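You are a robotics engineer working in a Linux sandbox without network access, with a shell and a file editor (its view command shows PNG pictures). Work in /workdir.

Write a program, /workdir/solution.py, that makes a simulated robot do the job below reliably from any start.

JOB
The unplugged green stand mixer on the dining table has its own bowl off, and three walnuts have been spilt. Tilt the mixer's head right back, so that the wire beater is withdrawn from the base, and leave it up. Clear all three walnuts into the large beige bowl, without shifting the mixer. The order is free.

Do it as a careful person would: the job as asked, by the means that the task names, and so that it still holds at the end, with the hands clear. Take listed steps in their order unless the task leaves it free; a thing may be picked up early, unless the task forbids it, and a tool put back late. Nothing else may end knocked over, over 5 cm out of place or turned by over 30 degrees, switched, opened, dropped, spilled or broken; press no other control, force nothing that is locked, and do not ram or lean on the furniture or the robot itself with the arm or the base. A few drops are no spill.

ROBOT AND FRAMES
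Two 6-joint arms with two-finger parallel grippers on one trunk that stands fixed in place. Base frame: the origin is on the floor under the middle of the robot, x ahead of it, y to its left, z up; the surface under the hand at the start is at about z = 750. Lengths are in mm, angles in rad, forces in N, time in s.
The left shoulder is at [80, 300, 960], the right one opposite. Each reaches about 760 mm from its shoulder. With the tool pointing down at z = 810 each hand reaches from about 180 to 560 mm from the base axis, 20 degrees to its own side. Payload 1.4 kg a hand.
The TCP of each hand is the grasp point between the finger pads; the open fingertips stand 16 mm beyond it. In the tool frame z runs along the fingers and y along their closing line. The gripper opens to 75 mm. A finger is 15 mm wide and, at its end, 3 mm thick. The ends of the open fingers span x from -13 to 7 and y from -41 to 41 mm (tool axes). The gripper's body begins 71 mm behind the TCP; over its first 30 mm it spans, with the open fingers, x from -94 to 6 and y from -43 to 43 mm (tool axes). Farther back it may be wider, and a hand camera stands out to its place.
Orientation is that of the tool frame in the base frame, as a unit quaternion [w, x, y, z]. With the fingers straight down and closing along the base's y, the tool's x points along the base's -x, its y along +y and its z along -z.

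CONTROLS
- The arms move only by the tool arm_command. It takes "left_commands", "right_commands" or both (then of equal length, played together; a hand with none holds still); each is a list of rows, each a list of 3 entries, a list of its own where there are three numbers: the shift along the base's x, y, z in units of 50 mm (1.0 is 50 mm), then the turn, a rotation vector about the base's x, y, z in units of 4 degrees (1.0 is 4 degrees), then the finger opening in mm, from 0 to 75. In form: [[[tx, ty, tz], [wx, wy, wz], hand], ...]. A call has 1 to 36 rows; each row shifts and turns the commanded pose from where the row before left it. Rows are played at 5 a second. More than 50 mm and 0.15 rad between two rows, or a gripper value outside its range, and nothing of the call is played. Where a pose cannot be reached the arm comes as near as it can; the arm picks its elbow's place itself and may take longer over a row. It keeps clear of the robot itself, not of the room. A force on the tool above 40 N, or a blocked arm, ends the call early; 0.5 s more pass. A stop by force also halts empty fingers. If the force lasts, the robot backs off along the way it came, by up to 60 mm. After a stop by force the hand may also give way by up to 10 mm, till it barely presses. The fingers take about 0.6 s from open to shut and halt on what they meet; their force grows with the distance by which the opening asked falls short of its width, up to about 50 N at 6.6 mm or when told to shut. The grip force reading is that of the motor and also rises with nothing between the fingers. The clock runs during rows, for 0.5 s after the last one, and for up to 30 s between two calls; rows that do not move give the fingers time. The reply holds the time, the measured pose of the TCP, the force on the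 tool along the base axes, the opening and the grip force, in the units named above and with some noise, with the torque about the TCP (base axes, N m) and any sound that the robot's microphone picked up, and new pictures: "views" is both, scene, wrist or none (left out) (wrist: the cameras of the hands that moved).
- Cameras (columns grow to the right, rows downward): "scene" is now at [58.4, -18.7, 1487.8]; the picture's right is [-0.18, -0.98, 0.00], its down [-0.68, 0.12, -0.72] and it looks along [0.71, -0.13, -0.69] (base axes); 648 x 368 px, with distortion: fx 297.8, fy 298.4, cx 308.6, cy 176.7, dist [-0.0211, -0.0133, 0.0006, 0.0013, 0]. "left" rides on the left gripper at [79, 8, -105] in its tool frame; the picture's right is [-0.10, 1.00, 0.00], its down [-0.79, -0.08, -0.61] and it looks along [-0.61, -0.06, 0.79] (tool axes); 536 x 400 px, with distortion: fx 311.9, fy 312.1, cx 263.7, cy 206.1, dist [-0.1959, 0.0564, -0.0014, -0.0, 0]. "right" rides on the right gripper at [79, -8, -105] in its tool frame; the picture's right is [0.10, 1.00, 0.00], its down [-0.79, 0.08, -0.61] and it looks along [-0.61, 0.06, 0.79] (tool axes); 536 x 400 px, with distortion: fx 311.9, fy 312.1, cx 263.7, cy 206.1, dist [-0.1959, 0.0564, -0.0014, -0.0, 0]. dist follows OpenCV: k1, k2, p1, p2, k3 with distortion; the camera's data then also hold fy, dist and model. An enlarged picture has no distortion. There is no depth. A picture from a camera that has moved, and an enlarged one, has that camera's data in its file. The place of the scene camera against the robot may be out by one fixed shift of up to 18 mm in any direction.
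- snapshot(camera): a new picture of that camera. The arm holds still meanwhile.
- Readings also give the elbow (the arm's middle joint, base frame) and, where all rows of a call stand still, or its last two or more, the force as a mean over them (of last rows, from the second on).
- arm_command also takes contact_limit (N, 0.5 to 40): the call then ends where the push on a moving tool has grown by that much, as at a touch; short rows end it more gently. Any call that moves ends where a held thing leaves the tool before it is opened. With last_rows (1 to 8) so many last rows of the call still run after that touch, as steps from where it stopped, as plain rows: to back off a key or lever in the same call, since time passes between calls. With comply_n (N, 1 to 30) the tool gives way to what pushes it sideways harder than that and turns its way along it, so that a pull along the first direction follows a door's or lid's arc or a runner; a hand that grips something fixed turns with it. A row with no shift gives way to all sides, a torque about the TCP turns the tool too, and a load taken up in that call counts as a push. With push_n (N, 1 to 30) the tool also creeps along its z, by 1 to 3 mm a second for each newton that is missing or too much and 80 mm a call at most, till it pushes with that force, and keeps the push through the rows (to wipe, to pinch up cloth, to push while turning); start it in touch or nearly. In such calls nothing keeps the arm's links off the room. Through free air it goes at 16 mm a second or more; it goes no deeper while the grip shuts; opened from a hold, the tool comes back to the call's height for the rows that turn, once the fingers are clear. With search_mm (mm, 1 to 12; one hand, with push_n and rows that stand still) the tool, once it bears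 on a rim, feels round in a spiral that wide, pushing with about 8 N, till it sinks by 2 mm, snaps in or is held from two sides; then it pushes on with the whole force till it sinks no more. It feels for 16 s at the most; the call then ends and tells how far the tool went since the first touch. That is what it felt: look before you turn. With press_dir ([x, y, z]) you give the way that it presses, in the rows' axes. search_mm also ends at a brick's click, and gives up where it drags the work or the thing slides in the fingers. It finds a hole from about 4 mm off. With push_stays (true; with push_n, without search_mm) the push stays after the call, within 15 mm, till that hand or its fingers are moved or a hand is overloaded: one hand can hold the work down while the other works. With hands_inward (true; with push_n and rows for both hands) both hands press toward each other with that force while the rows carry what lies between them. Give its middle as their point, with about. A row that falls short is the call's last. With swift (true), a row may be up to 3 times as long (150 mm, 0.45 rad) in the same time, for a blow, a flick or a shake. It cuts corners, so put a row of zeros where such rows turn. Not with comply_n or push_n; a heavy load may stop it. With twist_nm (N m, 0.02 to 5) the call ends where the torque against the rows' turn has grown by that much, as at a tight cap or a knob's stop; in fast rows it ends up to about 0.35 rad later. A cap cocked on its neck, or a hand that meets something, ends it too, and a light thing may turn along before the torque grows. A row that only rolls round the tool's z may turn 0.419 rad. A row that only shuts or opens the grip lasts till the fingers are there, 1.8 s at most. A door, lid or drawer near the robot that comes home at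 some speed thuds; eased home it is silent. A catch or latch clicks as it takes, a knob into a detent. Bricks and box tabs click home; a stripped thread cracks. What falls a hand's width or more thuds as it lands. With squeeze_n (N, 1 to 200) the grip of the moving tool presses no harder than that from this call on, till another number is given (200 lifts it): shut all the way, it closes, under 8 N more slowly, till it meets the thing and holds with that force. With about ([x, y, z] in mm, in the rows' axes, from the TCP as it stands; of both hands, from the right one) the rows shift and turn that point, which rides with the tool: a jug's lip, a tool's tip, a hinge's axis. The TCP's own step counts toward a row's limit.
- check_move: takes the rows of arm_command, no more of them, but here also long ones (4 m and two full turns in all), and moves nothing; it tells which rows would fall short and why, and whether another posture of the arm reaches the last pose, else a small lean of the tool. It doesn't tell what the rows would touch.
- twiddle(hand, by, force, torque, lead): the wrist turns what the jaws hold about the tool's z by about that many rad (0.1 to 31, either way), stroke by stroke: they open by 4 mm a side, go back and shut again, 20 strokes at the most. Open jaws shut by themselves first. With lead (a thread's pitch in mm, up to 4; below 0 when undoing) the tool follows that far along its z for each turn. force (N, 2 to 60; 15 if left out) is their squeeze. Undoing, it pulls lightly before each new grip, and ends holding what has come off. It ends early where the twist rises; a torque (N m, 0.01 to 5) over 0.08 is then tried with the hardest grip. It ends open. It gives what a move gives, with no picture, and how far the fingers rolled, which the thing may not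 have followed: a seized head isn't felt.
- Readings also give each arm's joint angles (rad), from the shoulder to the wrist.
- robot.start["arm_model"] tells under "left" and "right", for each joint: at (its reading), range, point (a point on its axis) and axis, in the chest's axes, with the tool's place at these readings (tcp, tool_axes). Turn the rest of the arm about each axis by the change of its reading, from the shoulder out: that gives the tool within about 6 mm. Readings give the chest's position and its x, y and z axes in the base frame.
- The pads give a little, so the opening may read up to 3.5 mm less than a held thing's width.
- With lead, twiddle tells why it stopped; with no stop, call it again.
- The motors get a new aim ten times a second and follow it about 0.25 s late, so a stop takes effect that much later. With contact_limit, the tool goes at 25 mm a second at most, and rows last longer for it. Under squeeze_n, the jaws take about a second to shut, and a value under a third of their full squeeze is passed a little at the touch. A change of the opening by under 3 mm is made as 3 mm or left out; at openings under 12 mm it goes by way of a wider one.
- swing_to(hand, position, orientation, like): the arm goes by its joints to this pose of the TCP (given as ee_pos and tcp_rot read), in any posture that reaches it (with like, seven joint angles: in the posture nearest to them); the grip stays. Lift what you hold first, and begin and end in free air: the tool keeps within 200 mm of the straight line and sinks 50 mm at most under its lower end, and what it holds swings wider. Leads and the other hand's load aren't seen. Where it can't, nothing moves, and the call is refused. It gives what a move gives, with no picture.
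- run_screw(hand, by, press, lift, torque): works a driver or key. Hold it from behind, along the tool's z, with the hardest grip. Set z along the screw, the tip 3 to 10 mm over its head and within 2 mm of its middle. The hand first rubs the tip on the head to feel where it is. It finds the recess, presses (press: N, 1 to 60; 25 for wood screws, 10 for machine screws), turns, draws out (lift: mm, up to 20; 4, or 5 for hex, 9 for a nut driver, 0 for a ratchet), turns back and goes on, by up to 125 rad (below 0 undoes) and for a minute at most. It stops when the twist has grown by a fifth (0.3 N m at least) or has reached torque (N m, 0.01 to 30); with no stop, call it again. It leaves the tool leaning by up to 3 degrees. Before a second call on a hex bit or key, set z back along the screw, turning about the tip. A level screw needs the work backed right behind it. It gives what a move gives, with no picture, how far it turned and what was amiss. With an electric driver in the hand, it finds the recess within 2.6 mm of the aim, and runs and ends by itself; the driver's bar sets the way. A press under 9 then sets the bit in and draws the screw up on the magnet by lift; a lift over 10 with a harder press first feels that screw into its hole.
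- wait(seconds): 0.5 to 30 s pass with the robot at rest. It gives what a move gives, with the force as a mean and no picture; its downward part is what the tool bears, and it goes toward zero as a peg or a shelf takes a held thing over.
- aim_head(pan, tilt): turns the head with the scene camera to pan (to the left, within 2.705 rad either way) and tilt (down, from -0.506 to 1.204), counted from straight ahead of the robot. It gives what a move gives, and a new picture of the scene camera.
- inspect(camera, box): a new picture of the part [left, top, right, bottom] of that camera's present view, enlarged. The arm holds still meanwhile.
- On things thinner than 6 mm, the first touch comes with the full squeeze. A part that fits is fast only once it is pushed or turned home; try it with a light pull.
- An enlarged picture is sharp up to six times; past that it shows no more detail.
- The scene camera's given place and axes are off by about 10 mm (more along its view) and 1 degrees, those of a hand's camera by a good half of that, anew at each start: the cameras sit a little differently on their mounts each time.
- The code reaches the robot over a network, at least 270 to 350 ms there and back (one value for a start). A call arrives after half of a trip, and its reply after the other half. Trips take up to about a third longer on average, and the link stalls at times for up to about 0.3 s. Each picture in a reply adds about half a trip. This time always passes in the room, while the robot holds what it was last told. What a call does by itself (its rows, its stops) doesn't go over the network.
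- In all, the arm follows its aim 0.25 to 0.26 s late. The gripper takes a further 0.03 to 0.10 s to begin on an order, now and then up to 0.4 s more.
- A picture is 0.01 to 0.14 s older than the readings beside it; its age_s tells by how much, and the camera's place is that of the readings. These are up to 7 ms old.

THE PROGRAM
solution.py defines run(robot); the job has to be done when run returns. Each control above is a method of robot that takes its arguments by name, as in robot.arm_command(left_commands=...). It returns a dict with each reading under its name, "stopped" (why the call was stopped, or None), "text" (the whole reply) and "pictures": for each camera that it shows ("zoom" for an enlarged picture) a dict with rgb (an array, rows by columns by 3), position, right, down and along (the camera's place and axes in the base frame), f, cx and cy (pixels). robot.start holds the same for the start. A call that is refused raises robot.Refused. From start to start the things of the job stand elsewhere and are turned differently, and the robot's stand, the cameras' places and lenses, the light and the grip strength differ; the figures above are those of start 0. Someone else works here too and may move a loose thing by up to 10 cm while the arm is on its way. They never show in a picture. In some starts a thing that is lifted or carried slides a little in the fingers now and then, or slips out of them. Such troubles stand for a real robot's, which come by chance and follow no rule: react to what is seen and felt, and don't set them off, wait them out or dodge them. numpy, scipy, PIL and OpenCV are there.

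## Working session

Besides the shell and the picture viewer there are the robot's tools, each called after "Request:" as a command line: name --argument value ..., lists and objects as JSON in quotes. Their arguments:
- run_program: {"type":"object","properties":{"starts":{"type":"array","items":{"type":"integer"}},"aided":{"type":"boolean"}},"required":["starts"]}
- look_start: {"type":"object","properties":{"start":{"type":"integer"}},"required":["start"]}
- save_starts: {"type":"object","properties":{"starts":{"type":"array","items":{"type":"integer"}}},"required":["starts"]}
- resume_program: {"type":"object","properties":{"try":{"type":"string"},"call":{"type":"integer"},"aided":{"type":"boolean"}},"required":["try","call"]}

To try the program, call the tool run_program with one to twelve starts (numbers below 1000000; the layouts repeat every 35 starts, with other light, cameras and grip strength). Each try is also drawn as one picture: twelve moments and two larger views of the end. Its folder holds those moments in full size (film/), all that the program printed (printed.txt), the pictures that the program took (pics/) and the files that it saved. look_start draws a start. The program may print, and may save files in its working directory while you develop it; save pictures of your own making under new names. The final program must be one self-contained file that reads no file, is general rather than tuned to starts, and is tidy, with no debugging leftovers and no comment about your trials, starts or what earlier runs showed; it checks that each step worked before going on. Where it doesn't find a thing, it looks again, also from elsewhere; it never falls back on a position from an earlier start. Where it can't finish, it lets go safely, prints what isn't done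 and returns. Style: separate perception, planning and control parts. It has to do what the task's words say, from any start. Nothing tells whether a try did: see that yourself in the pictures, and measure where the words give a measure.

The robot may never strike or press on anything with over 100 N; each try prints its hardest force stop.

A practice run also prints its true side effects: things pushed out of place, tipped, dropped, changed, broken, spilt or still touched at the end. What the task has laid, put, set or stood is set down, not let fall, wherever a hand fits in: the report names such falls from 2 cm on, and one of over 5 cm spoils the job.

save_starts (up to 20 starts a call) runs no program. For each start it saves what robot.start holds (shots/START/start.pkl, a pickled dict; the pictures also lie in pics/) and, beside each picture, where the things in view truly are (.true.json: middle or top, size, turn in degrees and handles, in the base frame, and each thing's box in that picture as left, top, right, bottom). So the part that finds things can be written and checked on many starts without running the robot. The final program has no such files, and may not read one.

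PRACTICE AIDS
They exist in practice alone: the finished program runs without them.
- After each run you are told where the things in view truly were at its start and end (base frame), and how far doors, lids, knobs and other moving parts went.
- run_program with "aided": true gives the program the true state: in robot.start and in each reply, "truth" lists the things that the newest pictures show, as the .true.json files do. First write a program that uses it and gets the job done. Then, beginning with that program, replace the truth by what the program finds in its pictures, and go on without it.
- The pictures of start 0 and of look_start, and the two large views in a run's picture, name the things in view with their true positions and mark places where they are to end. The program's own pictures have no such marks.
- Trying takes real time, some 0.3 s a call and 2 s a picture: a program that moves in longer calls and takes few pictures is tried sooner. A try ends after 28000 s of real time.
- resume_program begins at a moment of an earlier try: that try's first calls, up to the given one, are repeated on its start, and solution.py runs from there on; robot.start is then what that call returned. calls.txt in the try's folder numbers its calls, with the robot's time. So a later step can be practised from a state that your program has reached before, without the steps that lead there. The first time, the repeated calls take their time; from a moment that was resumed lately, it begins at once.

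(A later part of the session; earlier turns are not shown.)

View /tmp/m.png

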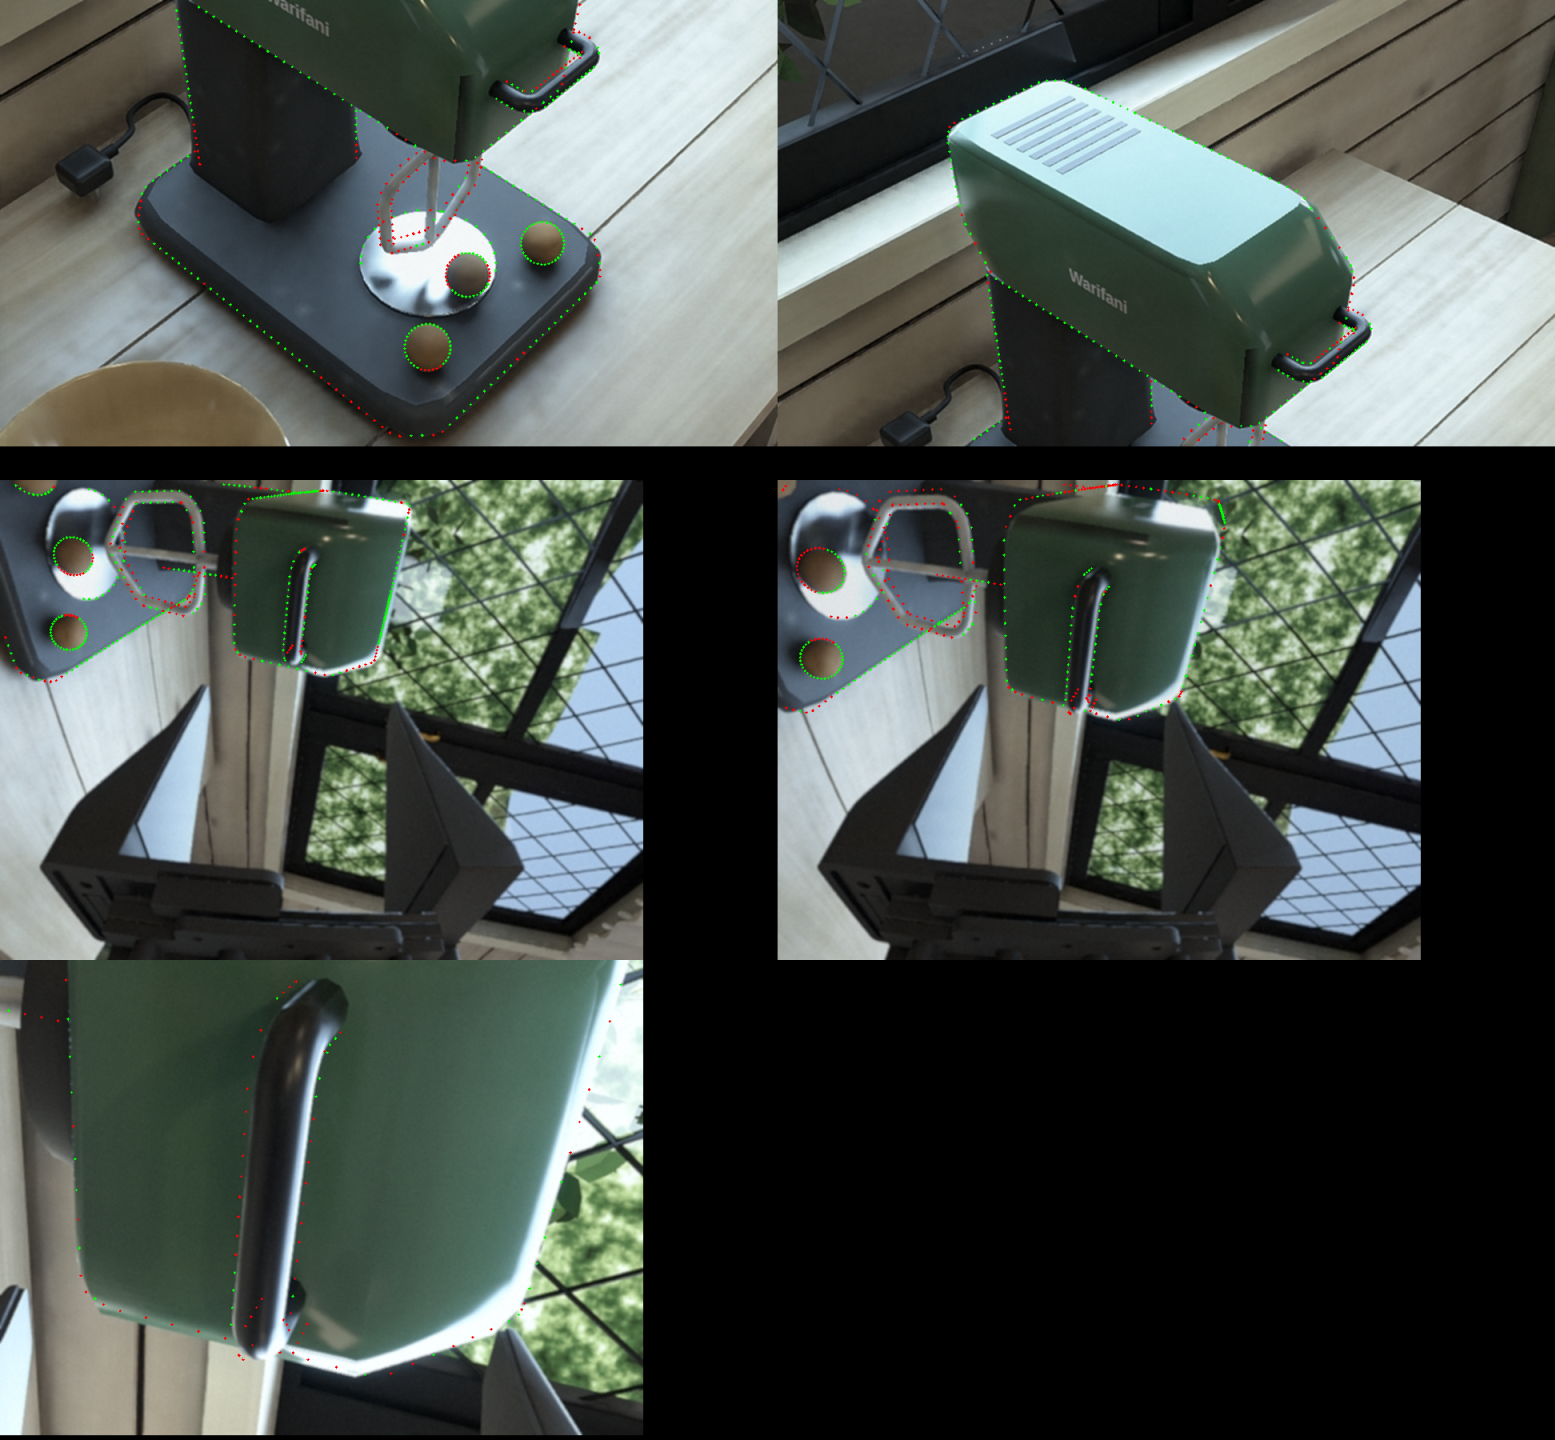

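```bash
cd /workdir && ls && ls dev src runs && cat src/p0_geometry.py
```

```text
dev
pics
runs
shots
solution.py
src
start0
dev:
G.pkl
camcorr.pkl
e1.py
e2.py
e3.py
geomfit.py
lib0.py
mont.py
truth.py

runs:
003_start0
003_start29
003_start9
004_start0
005_start0
006_start0
007_start0
007_start1
007_start18
007_start2
007_start28
007_start29
007_start45
007_start47
007_start49
007_start6
007_start64
007_start9

src:
p0_geometry.py
p2_vision.py
"""Tilt back the head of a stand mixer and clear three walnuts into a bowl.

The file has four parts: geometry and the shapes of things, perception, planning, and control.
Lengths are in mm, forces in N and angles in rad, unless a name says degrees.
A pose is a 4 x 4 matrix in the robot's base frame.
"""
from dataclasses import dataclass, field, replace
from itertools import product

import cv2
import numpy as np
from scipy.spatial import ConvexHull
from scipy.spatial.transform import Rotation

# ======================================================================================
# Geometry and the shapes of things
# ======================================================================================

X, Y, Z = np.eye(3)
DEG = np.pi / 180


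def vec(*values):
    return np.array(values, float)


def norm(v):
    return np.linalg.norm(v, axis=-1)


def unit(v):
    return v / np.maximum(norm(v), 1e-9)[..., None]


def turn(rotation_vector):
    return Rotation.from_rotvec(rotation_vector).as_matrix()


def turn_between(start, end):
    """The rotation vector, in base axes, that takes one pose's axes to another's."""
    return Rotation.from_matrix(end[:3, :3] @ start[:3, :3].T).as_rotvec()


def pose_of(position, axes=np.eye(3)):
    """One pose, or a stack of them."""
    position, axes = np.asarray(position, float), np.asarray(axes, float)
    pose = np.zeros(np.broadcast_shapes(position.shape[:-1], axes.shape[:-2]) + (4, 4))
    pose[..., :3, :3], pose[..., :3, 3], pose[..., 3, 3] = axes, position, 1
    return pose


def apply(pose, points):
    return np.asarray(points) @ pose[:3, :3].T + pose[:3, 3]


def inverse(pose):
    return pose_of(-pose[:3, :3].T @ pose[:3, 3], pose[:3, :3].T)


def shifted(pose, shift):
    return pose_of(pose[..., :3, 3] + shift, pose[..., :3, :3])


def nudge(step, centre):
    """The motion that turns by step[3:6] about a centre and then shifts by step[:3]."""
    axes = turn(step[3:6])
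    return pose_of(centre - axes @ centre + step[:3], axes)


def along(starts, ends, spacing):
    """Evenly spaced points on line segments, and the segment that each lies on."""
    counts = np.maximum(1, np.round(norm(ends - starts) / spacing).astype(int))
    index = np.repeat(np.arange(len(starts)), counts)
    share = (np.arange(len(index)) - (np.cumsum(counts) - counts)[index] + 0.5) / counts[index]
    return starts[index] + share[:, None] * (ends - starts)[index], index


def circle(centre, radius, count=48):
    angle = np.linspace(0, 2 * np.pi, count, endpoint=False)
    return np.asarray(centre) + radius * np.stack([np.cos(angle), np.sin(angle), 0 * angle], 1)


class Shape:
    """A part of a thing. `contrast` tells how it stands out: dark, light, warm or any."""

    def __init__(self, contrast=None, spacing=8.0):
        self.contrast, self.spacing = contrast, spacing

    def hides(self, eye, points):
        return np.zeros(len(points), bool)


class Block(Shape):
    """A convex solid, given by its corners."""

    def __init__(self, corners, **look):
        super().__init__(**look)
        hull = ConvexHull(corners)
        self.corners, self.faces = np.asarray(corners, float), hull.equations
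        self.planes = np.unique(hull.equations.round(4), axis=0)
        self.edges = np.array([(face, other, *np.delete(hull.simplices[face], k))
                               for face, others in enumerate(hull.neighbors)
                               for k, other in enumerate(others) if face < other])

    def distance(self, points):
        return (points @ self.planes[:, :3].T + self.planes[:, 3]).max(-1)

    def outline(self, eye):
        """Points on the outline as seen from the eye, and the outward direction at each."""
        facing = self.faces[:, :3] @ eye + self.faces[:, 3] > 0
        edges = self.edges[facing[self.edges[:, 0]] != facing[self.edges[:, 1]]]
        starts, ends = self.corners[edges[:, 2]], self.corners[edges[:, 3]]
        outward = unit(np.cross(ends - starts, starts - eye))
        outward *= np.sign(((starts - self.corners.mean(0)) * outward).sum(1))[:, None]
        points, index = along(starts, ends, self.spacing)
        return points, outward[index]

    def hides(self, eye, points):
        height = self.planes[:, :3] @ eye + self.planes[:, 3] - 1.0
        rate = (points - eye) @ self.planes[:, :3].T
        crossing = -height / np.where(rate == 0, 1e-9, rate)
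        enters = np.where(rate < 0, crossing, 0).max(1)
        leaves = np.where(rate >= 0, crossing, 1).min(1)
        return enters < np.minimum(leaves, 1)


class Wire(Shape):
    """A round rod bent along a chain of points."""

    def __init__(self, chain, radius, **look):
        super().__init__(**look)
        chain = np.asarray(chain, float)
        self.starts, self.ends, self.radius = chain[:-1], chain[1:], radius

    def distance(self, points):
        run = self.ends - self.starts
        offset = points[..., None, :] - self.starts
        share = np.clip((offset * run).sum(-1) / (run * run).sum(-1), 0, 1)
        return norm(offset - share[..., None] * run).min(-1) - self.radius

    def outline(self, eye):
        middle, index = along(self.starts, self.ends, self.spacing)
        side = unit(np.cross((self.ends - self.starts)[index], middle - eye))
        outward = np.vstack([side, -side])
        return np.vstack([middle, middle]) + self.radius * outward, outward


class Ball(Shape):
    """A sphere about the origin."""

    def __init__(self, radius, **look):
        super().__init__(**look)
        self.radius = radius

    def distance(self, points):
        return norm(points) - self.radius

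    def outline(self, eye):
        sight = unit(eye)
        across = unit(np.cross(sight, np.eye(3)[np.argmin(abs(sight))]))
        ring = circle(0, 1, 36) @ np.stack([across, np.cross(sight, across), sight])
        sine = min(self.radius / norm(eye), 0.9)
        outward = ring * np.sqrt(1 - sine ** 2) + sight * sine
        return self.radius * outward, outward

    def hides(self, eye, points):
        sight = points - eye
        share = np.clip(-(sight @ eye) / (sight * sight).sum(1), 0, 1)
        return norm(eye + share[:, None] * sight) < self.radius + 1


def slab(*layers, **look):
    """A block from level outlines: (height, front, back, half width, corner cut)."""
    return Block([(u, side * v, z) for z, front, back, half, cut in layers for side in (1, -1)
                  for u, v in ((front, half - cut), (front + cut, half),
                               (back - cut, half), (back, half - cut))], **look)


def mirrored(half):
    """A chain of points followed by its mirror image across y = 0."""
    return [*half, *[(u, -v, z) for u, v, z in reversed(half) if v]]
```

```bash
cd /workdir && cat src/p2_vision.py && cat dev/lib0.py && cat dev/e2.py && cat dev/e3.py && cat dev/truth.py
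```

```text
# ======================================================================================
# Perception
# ======================================================================================


class View:
    """A picture with the model and the pose of the camera that took it."""

    def __init__(self, picture, correction=np.eye(4)):
        self.rgb = np.asarray(picture["rgb"])
        axes = np.stack([picture[name] for name in ("right", "down", "along")], 1)
        self.read_pose = pose_of(picture["position"], Rotation.from_matrix(axes).as_matrix())
        self.pose = correction @ self.read_pose
        self.focal = vec(picture["f"], picture.get("fy", picture["f"]))
        self.centre = vec(picture["cx"], picture["cy"])
        self.distortion = np.asarray(picture.get("dist", np.zeros(5)), float)
        self.size = vec(self.rgb.shape[1], self.rgb.shape[0])
        self.tones = np.log(cv2.GaussianBlur(self.rgb.astype(np.float32), (0, 0), 0.8) + 20)

    @property
    def eye(self):
        return self.pose[:3, 3]

    def project(self, points):
        """The pixels of points; those behind or far beside the camera land far outside."""
        local = (np.asarray(points) - self.eye) @ self.pose[:3, :3]
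        depth = np.maximum(local[..., 2], 1e-3)
        x, y = local[..., 0] / depth, local[..., 1] / depth
        k1, k2, p1, p2, k3 = self.distortion
        r2 = np.minimum(x * x + y * y, 2.5)
        gain = 1 + r2 * (k1 + r2 * (k2 + r2 * k3))
        bent = np.stack([x * gain + 2 * p1 * x * y + p2 * (r2 + 2 * x * x),
                         y * gain + p1 * (r2 + 2 * y * y) + 2 * p2 * x * y], -1)
        return self.centre + self.focal * np.clip(bent, -30, 30)

    def rays(self, pixels):
        flat = (np.asarray(pixels, float) - self.centre) / self.focal
        straight = cv2.undistortPoints(flat.reshape(-1, 1, 2), np.eye(3), self.distortion)
        local = np.c_[straight.reshape(-1, 2), np.ones(len(straight))]
        return unit(local @ self.pose[:3, :3].T).reshape(flat.shape[:-1] + (3,))

    def at_height(self, pixels, height):
        rays = self.rays(pixels)
        return self.eye + rays * ((height - self.eye[2]) / np.minimum(rays[..., 2:], -1e-3))

    def shows(self, pixels, border=3):
        return ((pixels >= border) & (pixels <= self.size - 1 - border)).all(-1)

    def sample(self, pixels, image=None):
        image = self.tones if image is None else image
        grid = np.asarray(pixels, np.float32).reshape(len(pixels), -1, 2)
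        found = cv2.remap(image, grid, None, cv2.INTER_LINEAR, borderMode=cv2.BORDER_REPLICATE)
        return found.reshape(np.shape(pixels)[:-1] + image.shape[2:])


def behind_balls(eye, points, balls):
    """Which points are hidden from the eye by balls, given as rows of x, y, z, radius."""
    if balls is None or not len(points):
        return np.zeros(len(points), bool)
    balls = balls[norm(balls[:, :3] - eye) > balls[:, 3] + 15]
    sight, offset = unit(points - eye), balls[:, :3] - eye
    reach = sight @ offset.T
    miss = (offset * offset).sum(1) - reach ** 2
    return ((miss < balls[:, 3] ** 2) & (reach > 0) & (reach < norm(points - eye)[:, None])).any(1)


class Outline:
    """The visible outline of posed shapes in a view, as points with outward normals."""

    def __init__(self, view, parts, screens=None):
        self.view, pieces = view, []
        for index, (shape, pose) in enumerate(parts):
            if shape.contrast is None:
                continue
            local, outward = shape.outline(apply(inverse(pose), view.eye))
            points = apply(pose, local)
            pixels = view.project(points)
            seen = view.shows(pixels) & ~behind_balls(view.eye, points, screens)
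            for other, (cover, cover_pose) in enumerate(parts):
                if other != index:
                    back = inverse(cover_pose)
                    seen &= ~cover.hides(apply(back, view.eye), apply(back, points))
            runs = view.project(points + np.cross(outward @ pose[:3, :3].T, unit(points - view.eye)))
            normals = unit((pixels - runs)[:, ::-1] * (1, -1))
            pieces.append((np.full(seen.sum(), index), local[seen], pixels[seen], normals[seen]))
        self.part, self.local, self.pixels, self.normals = map(np.concatenate, zip(*pieces))
        self.contrast = np.array([parts[index][0].contrast for index in self.part])

    def placed(self, parts):
        """The pixels of the same points when the parts have other poses."""
        poses = np.array([pose for _, pose in parts])[self.part]
        return self.view.project(np.einsum("nij,nj->ni", poses[:, :3, :3], self.local) + poses[:, :3, 3])

    def strength(self, step):
        """How well steps of tone from inside to outside suit each point's kind of contrast."""
        brighter = step.mean(-1)
        colder = step[..., 2] - step[..., 0]
        coloured = norm(step - brighter[..., None])
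        kind = self.contrast.reshape((-1,) + (1,) * (brighter.ndim - 1))
        greener = step[..., 1] - (step[..., 0] + step[..., 2]) / 2
        return np.maximum(0, np.select(
            [kind == "dark", kind == "light", kind == "warm", kind == "on green"],
            [brighter + coloured, -brighter, 2 * colder + 0.3 * abs(brighter) * (colder > 0),
             3 * greener + 0.2 * brighter],
            abs(brighter) + 2 * coloured))

    def best_shift(self, reach, stride):
        """The shift in the picture under which most of the outline lies on edges, and that share."""
        steps = np.arange(-reach, reach + 1, stride)
        shifts = np.array(list(product(steps, steps)))
        spots = self.pixels[:, None] + shifts
        gap = (0.75 * stride + 1) * self.normals[:, None]
        strength = self.strength(self.view.sample(spots + gap) - self.view.sample(spots - gap))
        score = (np.minimum(strength / 0.4, 1) * self.view.shows(spots, 0)).mean(0)
        return shifts[score.argmax()], score.max()

    def edges(self, reach):
        """For each point: how far out the nearest good edge lies, in pixels, and how clear it is."""
        steps = np.arange(-reach - 2, reach + 3)
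        line = self.pixels[:, None] + steps[:, None] * self.normals[:, None]
        side = (self.normals[:, ::-1] * (-1.5, 1.5))[:, None]
        tones = sum(self.view.sample(line + k * side) for k in (-1, 0, 1)) / 3
        strength = self.strength(tones[:, 2:] - tones[:, :-2])
        before, here, after = strength[:, :-2], strength[:, 1:-1], strength[:, 2:]
        merit = np.sqrt(here) * (here >= before) * (here >= after) * np.exp(-0.7 * (steps[2:-2] / reach) ** 2)
        best = (np.arange(len(merit)), merit.argmax(1))
        bend = np.minimum(before[best] - 2 * here[best] + after[best], -1e-6)
        offset = steps[2:-2][best[1]] + np.clip(0.5 * (before[best] - after[best]) / bend, -0.5, 0.5)
        return offset, np.clip(here[best] / 0.08 - 0.25, 0, 1) * (merit[best] > 0)


def fit_outline(views, build, start, spread, reaches, screens=None, prior=None):
    """Adjust parameters until the outline of the parts build(parameters) lies on the views' edges.

    `spread` tells how far each parameter may be from `prior`, and `reaches` how many pixels each
    round searches. Returns the parameters and the share of the outline that found an edge.
    """
    values, spread = np.array(start, float), np.asarray(spread, float)
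    prior = values.copy() if prior is None else prior
    support = 0.0
    for reach in reaches:
        parts = build(values)
        outlines = [o for o in (Outline(view, parts, screens) for view in views) if len(o.part)]
        if sum(len(o.part) for o in outlines) < 12:
            return values, 0.0
        offset, clear = map(np.concatenate, zip(*[o.edges(reach) for o in outlines]))
        moved = [build(values + 1e-3 * step) for step in np.diag(spread)]
        slope = np.stack([np.concatenate([((o.placed(m) - o.pixels) * o.normals).sum(1) for o in outlines])
                          for m in moved], 1) * 1e3
        change = np.zeros(len(values))
        for tolerance in np.geomspace(reach, max(0.8, reach / 5), 6):
            weight = 0.3 * clear / (1 + ((offset - slope @ change) / tolerance) ** 2) ** 2 / tolerance ** 2
            change = np.linalg.solve(slope.T @ (weight[:, None] * slope) + np.eye(len(values)),
                                     slope.T @ (weight * offset) + (prior - values) / spread)
        values += change * spread
        support = float(np.mean((clear > 0.3) & (abs(offset - slope @ change) < 1.8)))
    return values, support

import numpy as np, pickle
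from scipy.spatial.transform import Rotation as Rot
UP=np.array([0,0,1.])
def quat2R(q): return Rot.from_quat([q[1],q[2],q[3],q[0]]).as_matrix()
def R2quat(R):
    q=Rot.from_matrix(R).as_quat(); return [float(q[3]),float(q[0]),float(q[1]),float(q[2])]
def rv(v): return Rot.from_rotvec(v).as_matrix()
def rlog(R): return Rot.from_matrix(R).as_rotvec()
DOWN=np.diag([-1.,1,-1])
def tool(az,tilt,roll):
    az,tilt,roll=np.radians([az,tilt,roll])
    return rv([0,0,az])@rv([0,-tilt,0])@DOWN@rv([0,0,roll])
LO=np.array([-2.58,-1.535,0.035,-1.535,0.035,-2.059]); HI=np.array([3.02,2.059,3.054,1.535,3.106,2.059])
def ik(hand,p,R):
    s=1 if hand=='left' else -1
    p=np.asarray(p,float)
    x,z=R[...,0],R[...,2]
    W=p-166.5*z-44*x-np.array([60,300*s,960])
    phi=np.arctan2(W[...,1],W[...,0]); er=np.stack([np.cos(phi),np.sin(phi),0*phi],-1); n=np.cross(UP,er)
    psi=np.arctan2((z*er).sum(-1),z[...,2]); psi=np.where(psi<-1,psi+2*np.pi,psi)
    d=np.sin(psi)[...,None]*er+np.cos(psi)[...,None]*UP
    q5=np.pi/2+s*np.arcsin(np.clip((z*n).sum(-1),-1,1))
    x0=np.cross(n,d); y0=np.cross(z,x0)
    q6=-s*np.arctan2((x*y0).sum(-1),(x*x0).sum(-1))
    P=W-73.9*d; r=(P*er).sum(-1)-20; h=P[...,2]
    D=np.hypot(r,h); L1,L2=264.,252.2
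    e=np.arccos(np.clip((D*D-L1*L1-L2*L2)/(2*L1*L2),-1,1))
    q2=np.arctan2(r,h)-np.arctan2(L2*np.sin(e),L1+L2*np.cos(e)); q3=e+0.2402
    return np.stack([-s*phi,q2,q3,psi-q2-q3,q5,q6],-1), L1+L2-D
def proj(c,p):
    d=np.asarray(p,float)-c['position']; z=d@np.asarray(c['along'])
    x=(d@np.asarray(c['right']))/z; y=(d@np.asarray(c['down']))/z
    if 'dist' in c:
        k1,k2,p1,p2,k3=c['dist']; r2=x*x+y*y; g=1+k1*r2+k2*r2*r2+k3*r2**3
        x,y=x*g+2*p1*x*y+p2*(r2+2*x*x), y*g+p1*(r2+2*y*y)+2*p2*x*y
    return np.stack([c['cx']+c['f']*x, c['cy']+c.get('fy',c['f'])*y],-1)
class Bot:
    def __init__(s,robot):
        s.r=robot; s.last=robot.start; s.log=[]
        s.cmd={h:s.pose(h) for h in('left','right')}; s.grip={h:75 for h in s.cmd}
        s.cams=dict(robot.start.get('pictures',{}))
    def pose(s,h): return np.array(s.last[h+'_ee_pos']),quat2R(s.last[h+'_tcp_rot'])
    def take(s,r,tag=''):
        if 'left_ee_pos' in r: s.last=r
        s.cams.update(r.get('pictures',{}))
        s.log.append((tag,{h:(v[0].copy(),v[1].copy()) for h,v in s.cmd.items()},{k:v for k,v in r.items() if k!='pictures'},{k:{a:b for a,b in v.items()} for k,v in r.get('pictures',{}).items()}))
        return r
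    def path(s,h,poses,grip=None,step=30,astep=0.12,hold=0,tag='',**kw):
        if grip is not None: s.grip[h]=grip
        rows=[]; p0,R0=s.cmd[h]
        for p,R in poses:
            p=np.array(p,float); w=rlog(R@R0.T); n=int(max(1,np.ceil(np.linalg.norm(p-p0)/step),np.ceil(np.linalg.norm(w)/astep)))
            rows+=[[((p-p0)/n/50).tolist(),(np.degrees(w)/n/4).tolist(),s.grip[h]]]*n; p0,R0=p,R
        rows+=[[[0,0,0],[0,0,0],s.grip[h]]]*hold
        s.cmd[h]=(p0,R0)
        for i in range(0,len(rows),36):
            r=s.take(s.r.arm_command(**{h+'_commands':rows[i:i+36]},**kw),tag)
            if r['stopped']: print('STOP',r['stopped']); break
        return r
    def move(s,h,p,R=None,**kw): return s.path(h,[(p,s.cmd[h][1] if R is None else R)],**kw)
    def show(s,h,tag=''):
        p,R=s.pose(h); pc,Rc=s.cmd[h]; l=s.last
        print(tag,h,'t',l['time'],'p',p.round(1),'err',(p-pc).round(1),np.degrees(rlog(R@Rc.T)).round(1),'F',l[h+'_contact_force'],'w',l[h+'_grip_width'],l[h+'_finger_force'])
    def zoom(s,cam,p,w,tag=''):
        c=s.cams[cam]; H,W=c['rgb'].shape[:2]; u=proj(c,p); h=w*H/W
        x=float(np.clip(u[0]-w/2,0,W-w)); y=float(np.clip(u[1]-h/2,0,H-h))
        return s.take(s.r.inspect(camera=cam,box=[int(x),int(y),int(x+w),int(y+h)]),tag)
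    def save(s): pickle.dump(s.log,open('log.pkl','wb'))
def fk(hand,q):
    s=1 if hand=='left' else -1
    phi=-s*q[0]; er=np.array([np.cos(phi),np.sin(phi),0]); n=np.cross(UP,er)
    dv=lambda a: np.sin(a)*er+np.cos(a)*UP
    A=np.array([60,300*s,960.]); S=A+20*er; E=S+264*dv(q[1]); P=E+252.2*dv(q[1]+q[2]-0.2402)
    d=dv(q[1]+q[2]+q[3]); W=P+73.9*d; de=s*(q[4]-np.pi/2); z=np.cos(de)*d+np.sin(de)*n
    x0=np.cross(n,d); y0=np.cross(z,x0); ro=-s*q[5]; x=np.cos(ro)*x0+np.sin(ro)*y0
    p=W+166.5*z+44*x; R=np.stack([x,np.cross(z,x),z],1)
    ax=[-s*UP,n,n,n,-s*x0,-s*z]; pts=[A,S,E,P,W,W]
    J=np.array([np.r_[np.cross(a,(p-o)/1000),a] for a,o in zip(ax,pts)]).T
    return p,R,J
def joints(r,h): return np.array(r[h+'_joint angles'])[[0,1,3,4,5,6]]
K=np.array([80,80,80,10,10,10.])
def run(robot):
    b=Bot(robot); h='right'
    T={t['name']:t for t in robot.start['truth']}
    m=T['stand mixer']; M=rv([0,0,np.radians(m['yaw']+90)]); C=np.array(m['centre'])*[1,1,0]
    piv=np.array([135,0,982.])
    pt=lambda loc,a: M@(piv+rv([0,np.radians(a),0])@(np.array(loc)-piv))+C
    ori=lambda beta,pitch,side: M@rv([0,np.radians(pitch),0])@rv([0,0,np.radians(beta)])@tool(0,90,90*side)
    def ang():
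        return [(t['name'][-6:],t.get('now',t['centre'])) for t in b.last['truth'] if t['name'] in('stand mixer head','stand mixer')]
    H=[-166,0,1038]; R=ori(0,0,1)
    b.path(h,[([380,-300,950],tool(0,40,30)),(pt(H,0)-R[:,2]*60,R)],hold=2); b.show(h,'far')
    b.move(h,pt(H,0),R,hold=2,step=15); b.show(h,'at')
    b.move(h,pt(H,0),R,hold=4,grip=0,squeeze_n=30,views='both'); b.show(h,'shut')
    def angle():
        d=M.T@(b.pose(h)[0]-C)-piv; return np.degrees(np.arctan2(d[2],-d[0]))-10.54, np.hypot(d[0],d[2])-306.2
    a0=angle()[0]; F=0; stuck=0
    for it in range(45):
        a=angle()[0]-a0; at=a+1.5
        t=pt(H,at+.01)-pt(H,at); t/=np.linalg.norm(t)
        q=ik(h,pt(H,at),ori(0,-min(at,50)*0.3,1))[0]; J=fk(h,q)[2]
        p,R,_=fk(h,q+J[:3].T@(F*t)/K)
        r=b.move(h,p,R,hold=3,step=10,views='scene' if it%6==5 else 'none')
        if r['stopped']: break
        f=np.array(r['right_mean force']); n=np.cross(t,M[:,1]); a2=angle()[0]-a0
        print(it,'F %.1f a %.1f r %.1f'%(F,a2,angle()[1]),'ft %.1f fr %.1f'%(f@t,f@n),r['right_grip_width'],ang(),[l for l in r['text'].split('\n') if 'sound' in l or 'reach' in l])
        if a2>48: stuck+=1
        if stuck>3: break
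        if a2-a<1.5: F=min(F+2,28)
        elif a2-a>3: F=max(F-2,0)
    b.take(robot.snapshot(camera=h))
    q=joints(b.last,h); p,R,_=fk(h,q); b.move(h,p,R,hold=3,step=10,views='both'); b.show(h,'relax'); print(ang())
    r=b.move(h,*b.cmd[h],grip=40,hold=6,views='both'); b.show(h,'open'); print(ang())
    p,R=b.cmd[h]; b.move(h,p-R[:,2]*80,views='both'); print(ang())
    b.move(h,[380,-400,1100],tool(0,60,30),views='both'); print(ang())
    b.zoom('scene',pt([0,0,1000],25),400)
    b.save()
def look_pose(h,eye,target):
    best=None
    A=np.array([-0.61,-0.06 if h=='left' else 0.06,0.79]); A/=np.linalg.norm(A); c=np.array([79,8 if h=='left' else -8,-105.])
    d=np.array(target,float)-eye; d/=np.linalg.norm(d); w=np.cross(A,d); R0=rv(w/np.linalg.norm(w)*np.arccos(A@d))
    for a in np.radians(np.arange(0,360,10)):
        R=rv(d*a)@R0; p=eye-R@c; q,sl=ik(h,p,R); m=min(np.minimum(q-LO,HI-q).min()*100,sl,p[2]-880)
        if best is None or m>best[0]: best=(m,p,R)
    return best
def run(robot):
    b=Bot(robot)
    T={t['name']:t for t in robot.start['truth']}
    m=T['stand mixer']; M=rv([0,0,np.radians(m['yaw']+90)]); C=np.array(m['centre'])*[1,1,0]
    pt=lambda loc: M@np.array(loc,float)+C
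    b.move('left',[320,430,920],tool(25,0,0)); b.move('right',[320,-430,920],tool(-25,0,0))
    d=pt([-60,60,880])-[55,0,1485]
    b.take(robot.aim_head(pan=float(np.arctan2(d[1],d[0])),tilt=float(np.arctan2(-d[2],np.hypot(d[0],d[1])))),'aim')
    b.zoom('scene',pt([0,0,930]),360,'all')
    b.zoom('scene',pt([-30,0,790]),200,'base')
    b.zoom('scene',pt([-10,0,1050]),220,'head')
    b.zoom('scene',T['batter bowl']['centre'],200,'bowl')
    b.save()
import json, numpy as np
from scipy.spatial.transform import Rotation as Rot
def things(s):
    d={}
    for t in json.load(open(f'/workdir/shots/{s%35}/pics/000_scene.true.json'))['things']: d.setdefault(t['name'],[]).append(t)
    return d
def mixer(s):
    t=things(s)['stand mixer'][0]
    return Rot.from_rotvec([0,0,np.radians(t['yaw']+90)]).as_matrix(),np.array(t['centre'])*[1,1,0]
```

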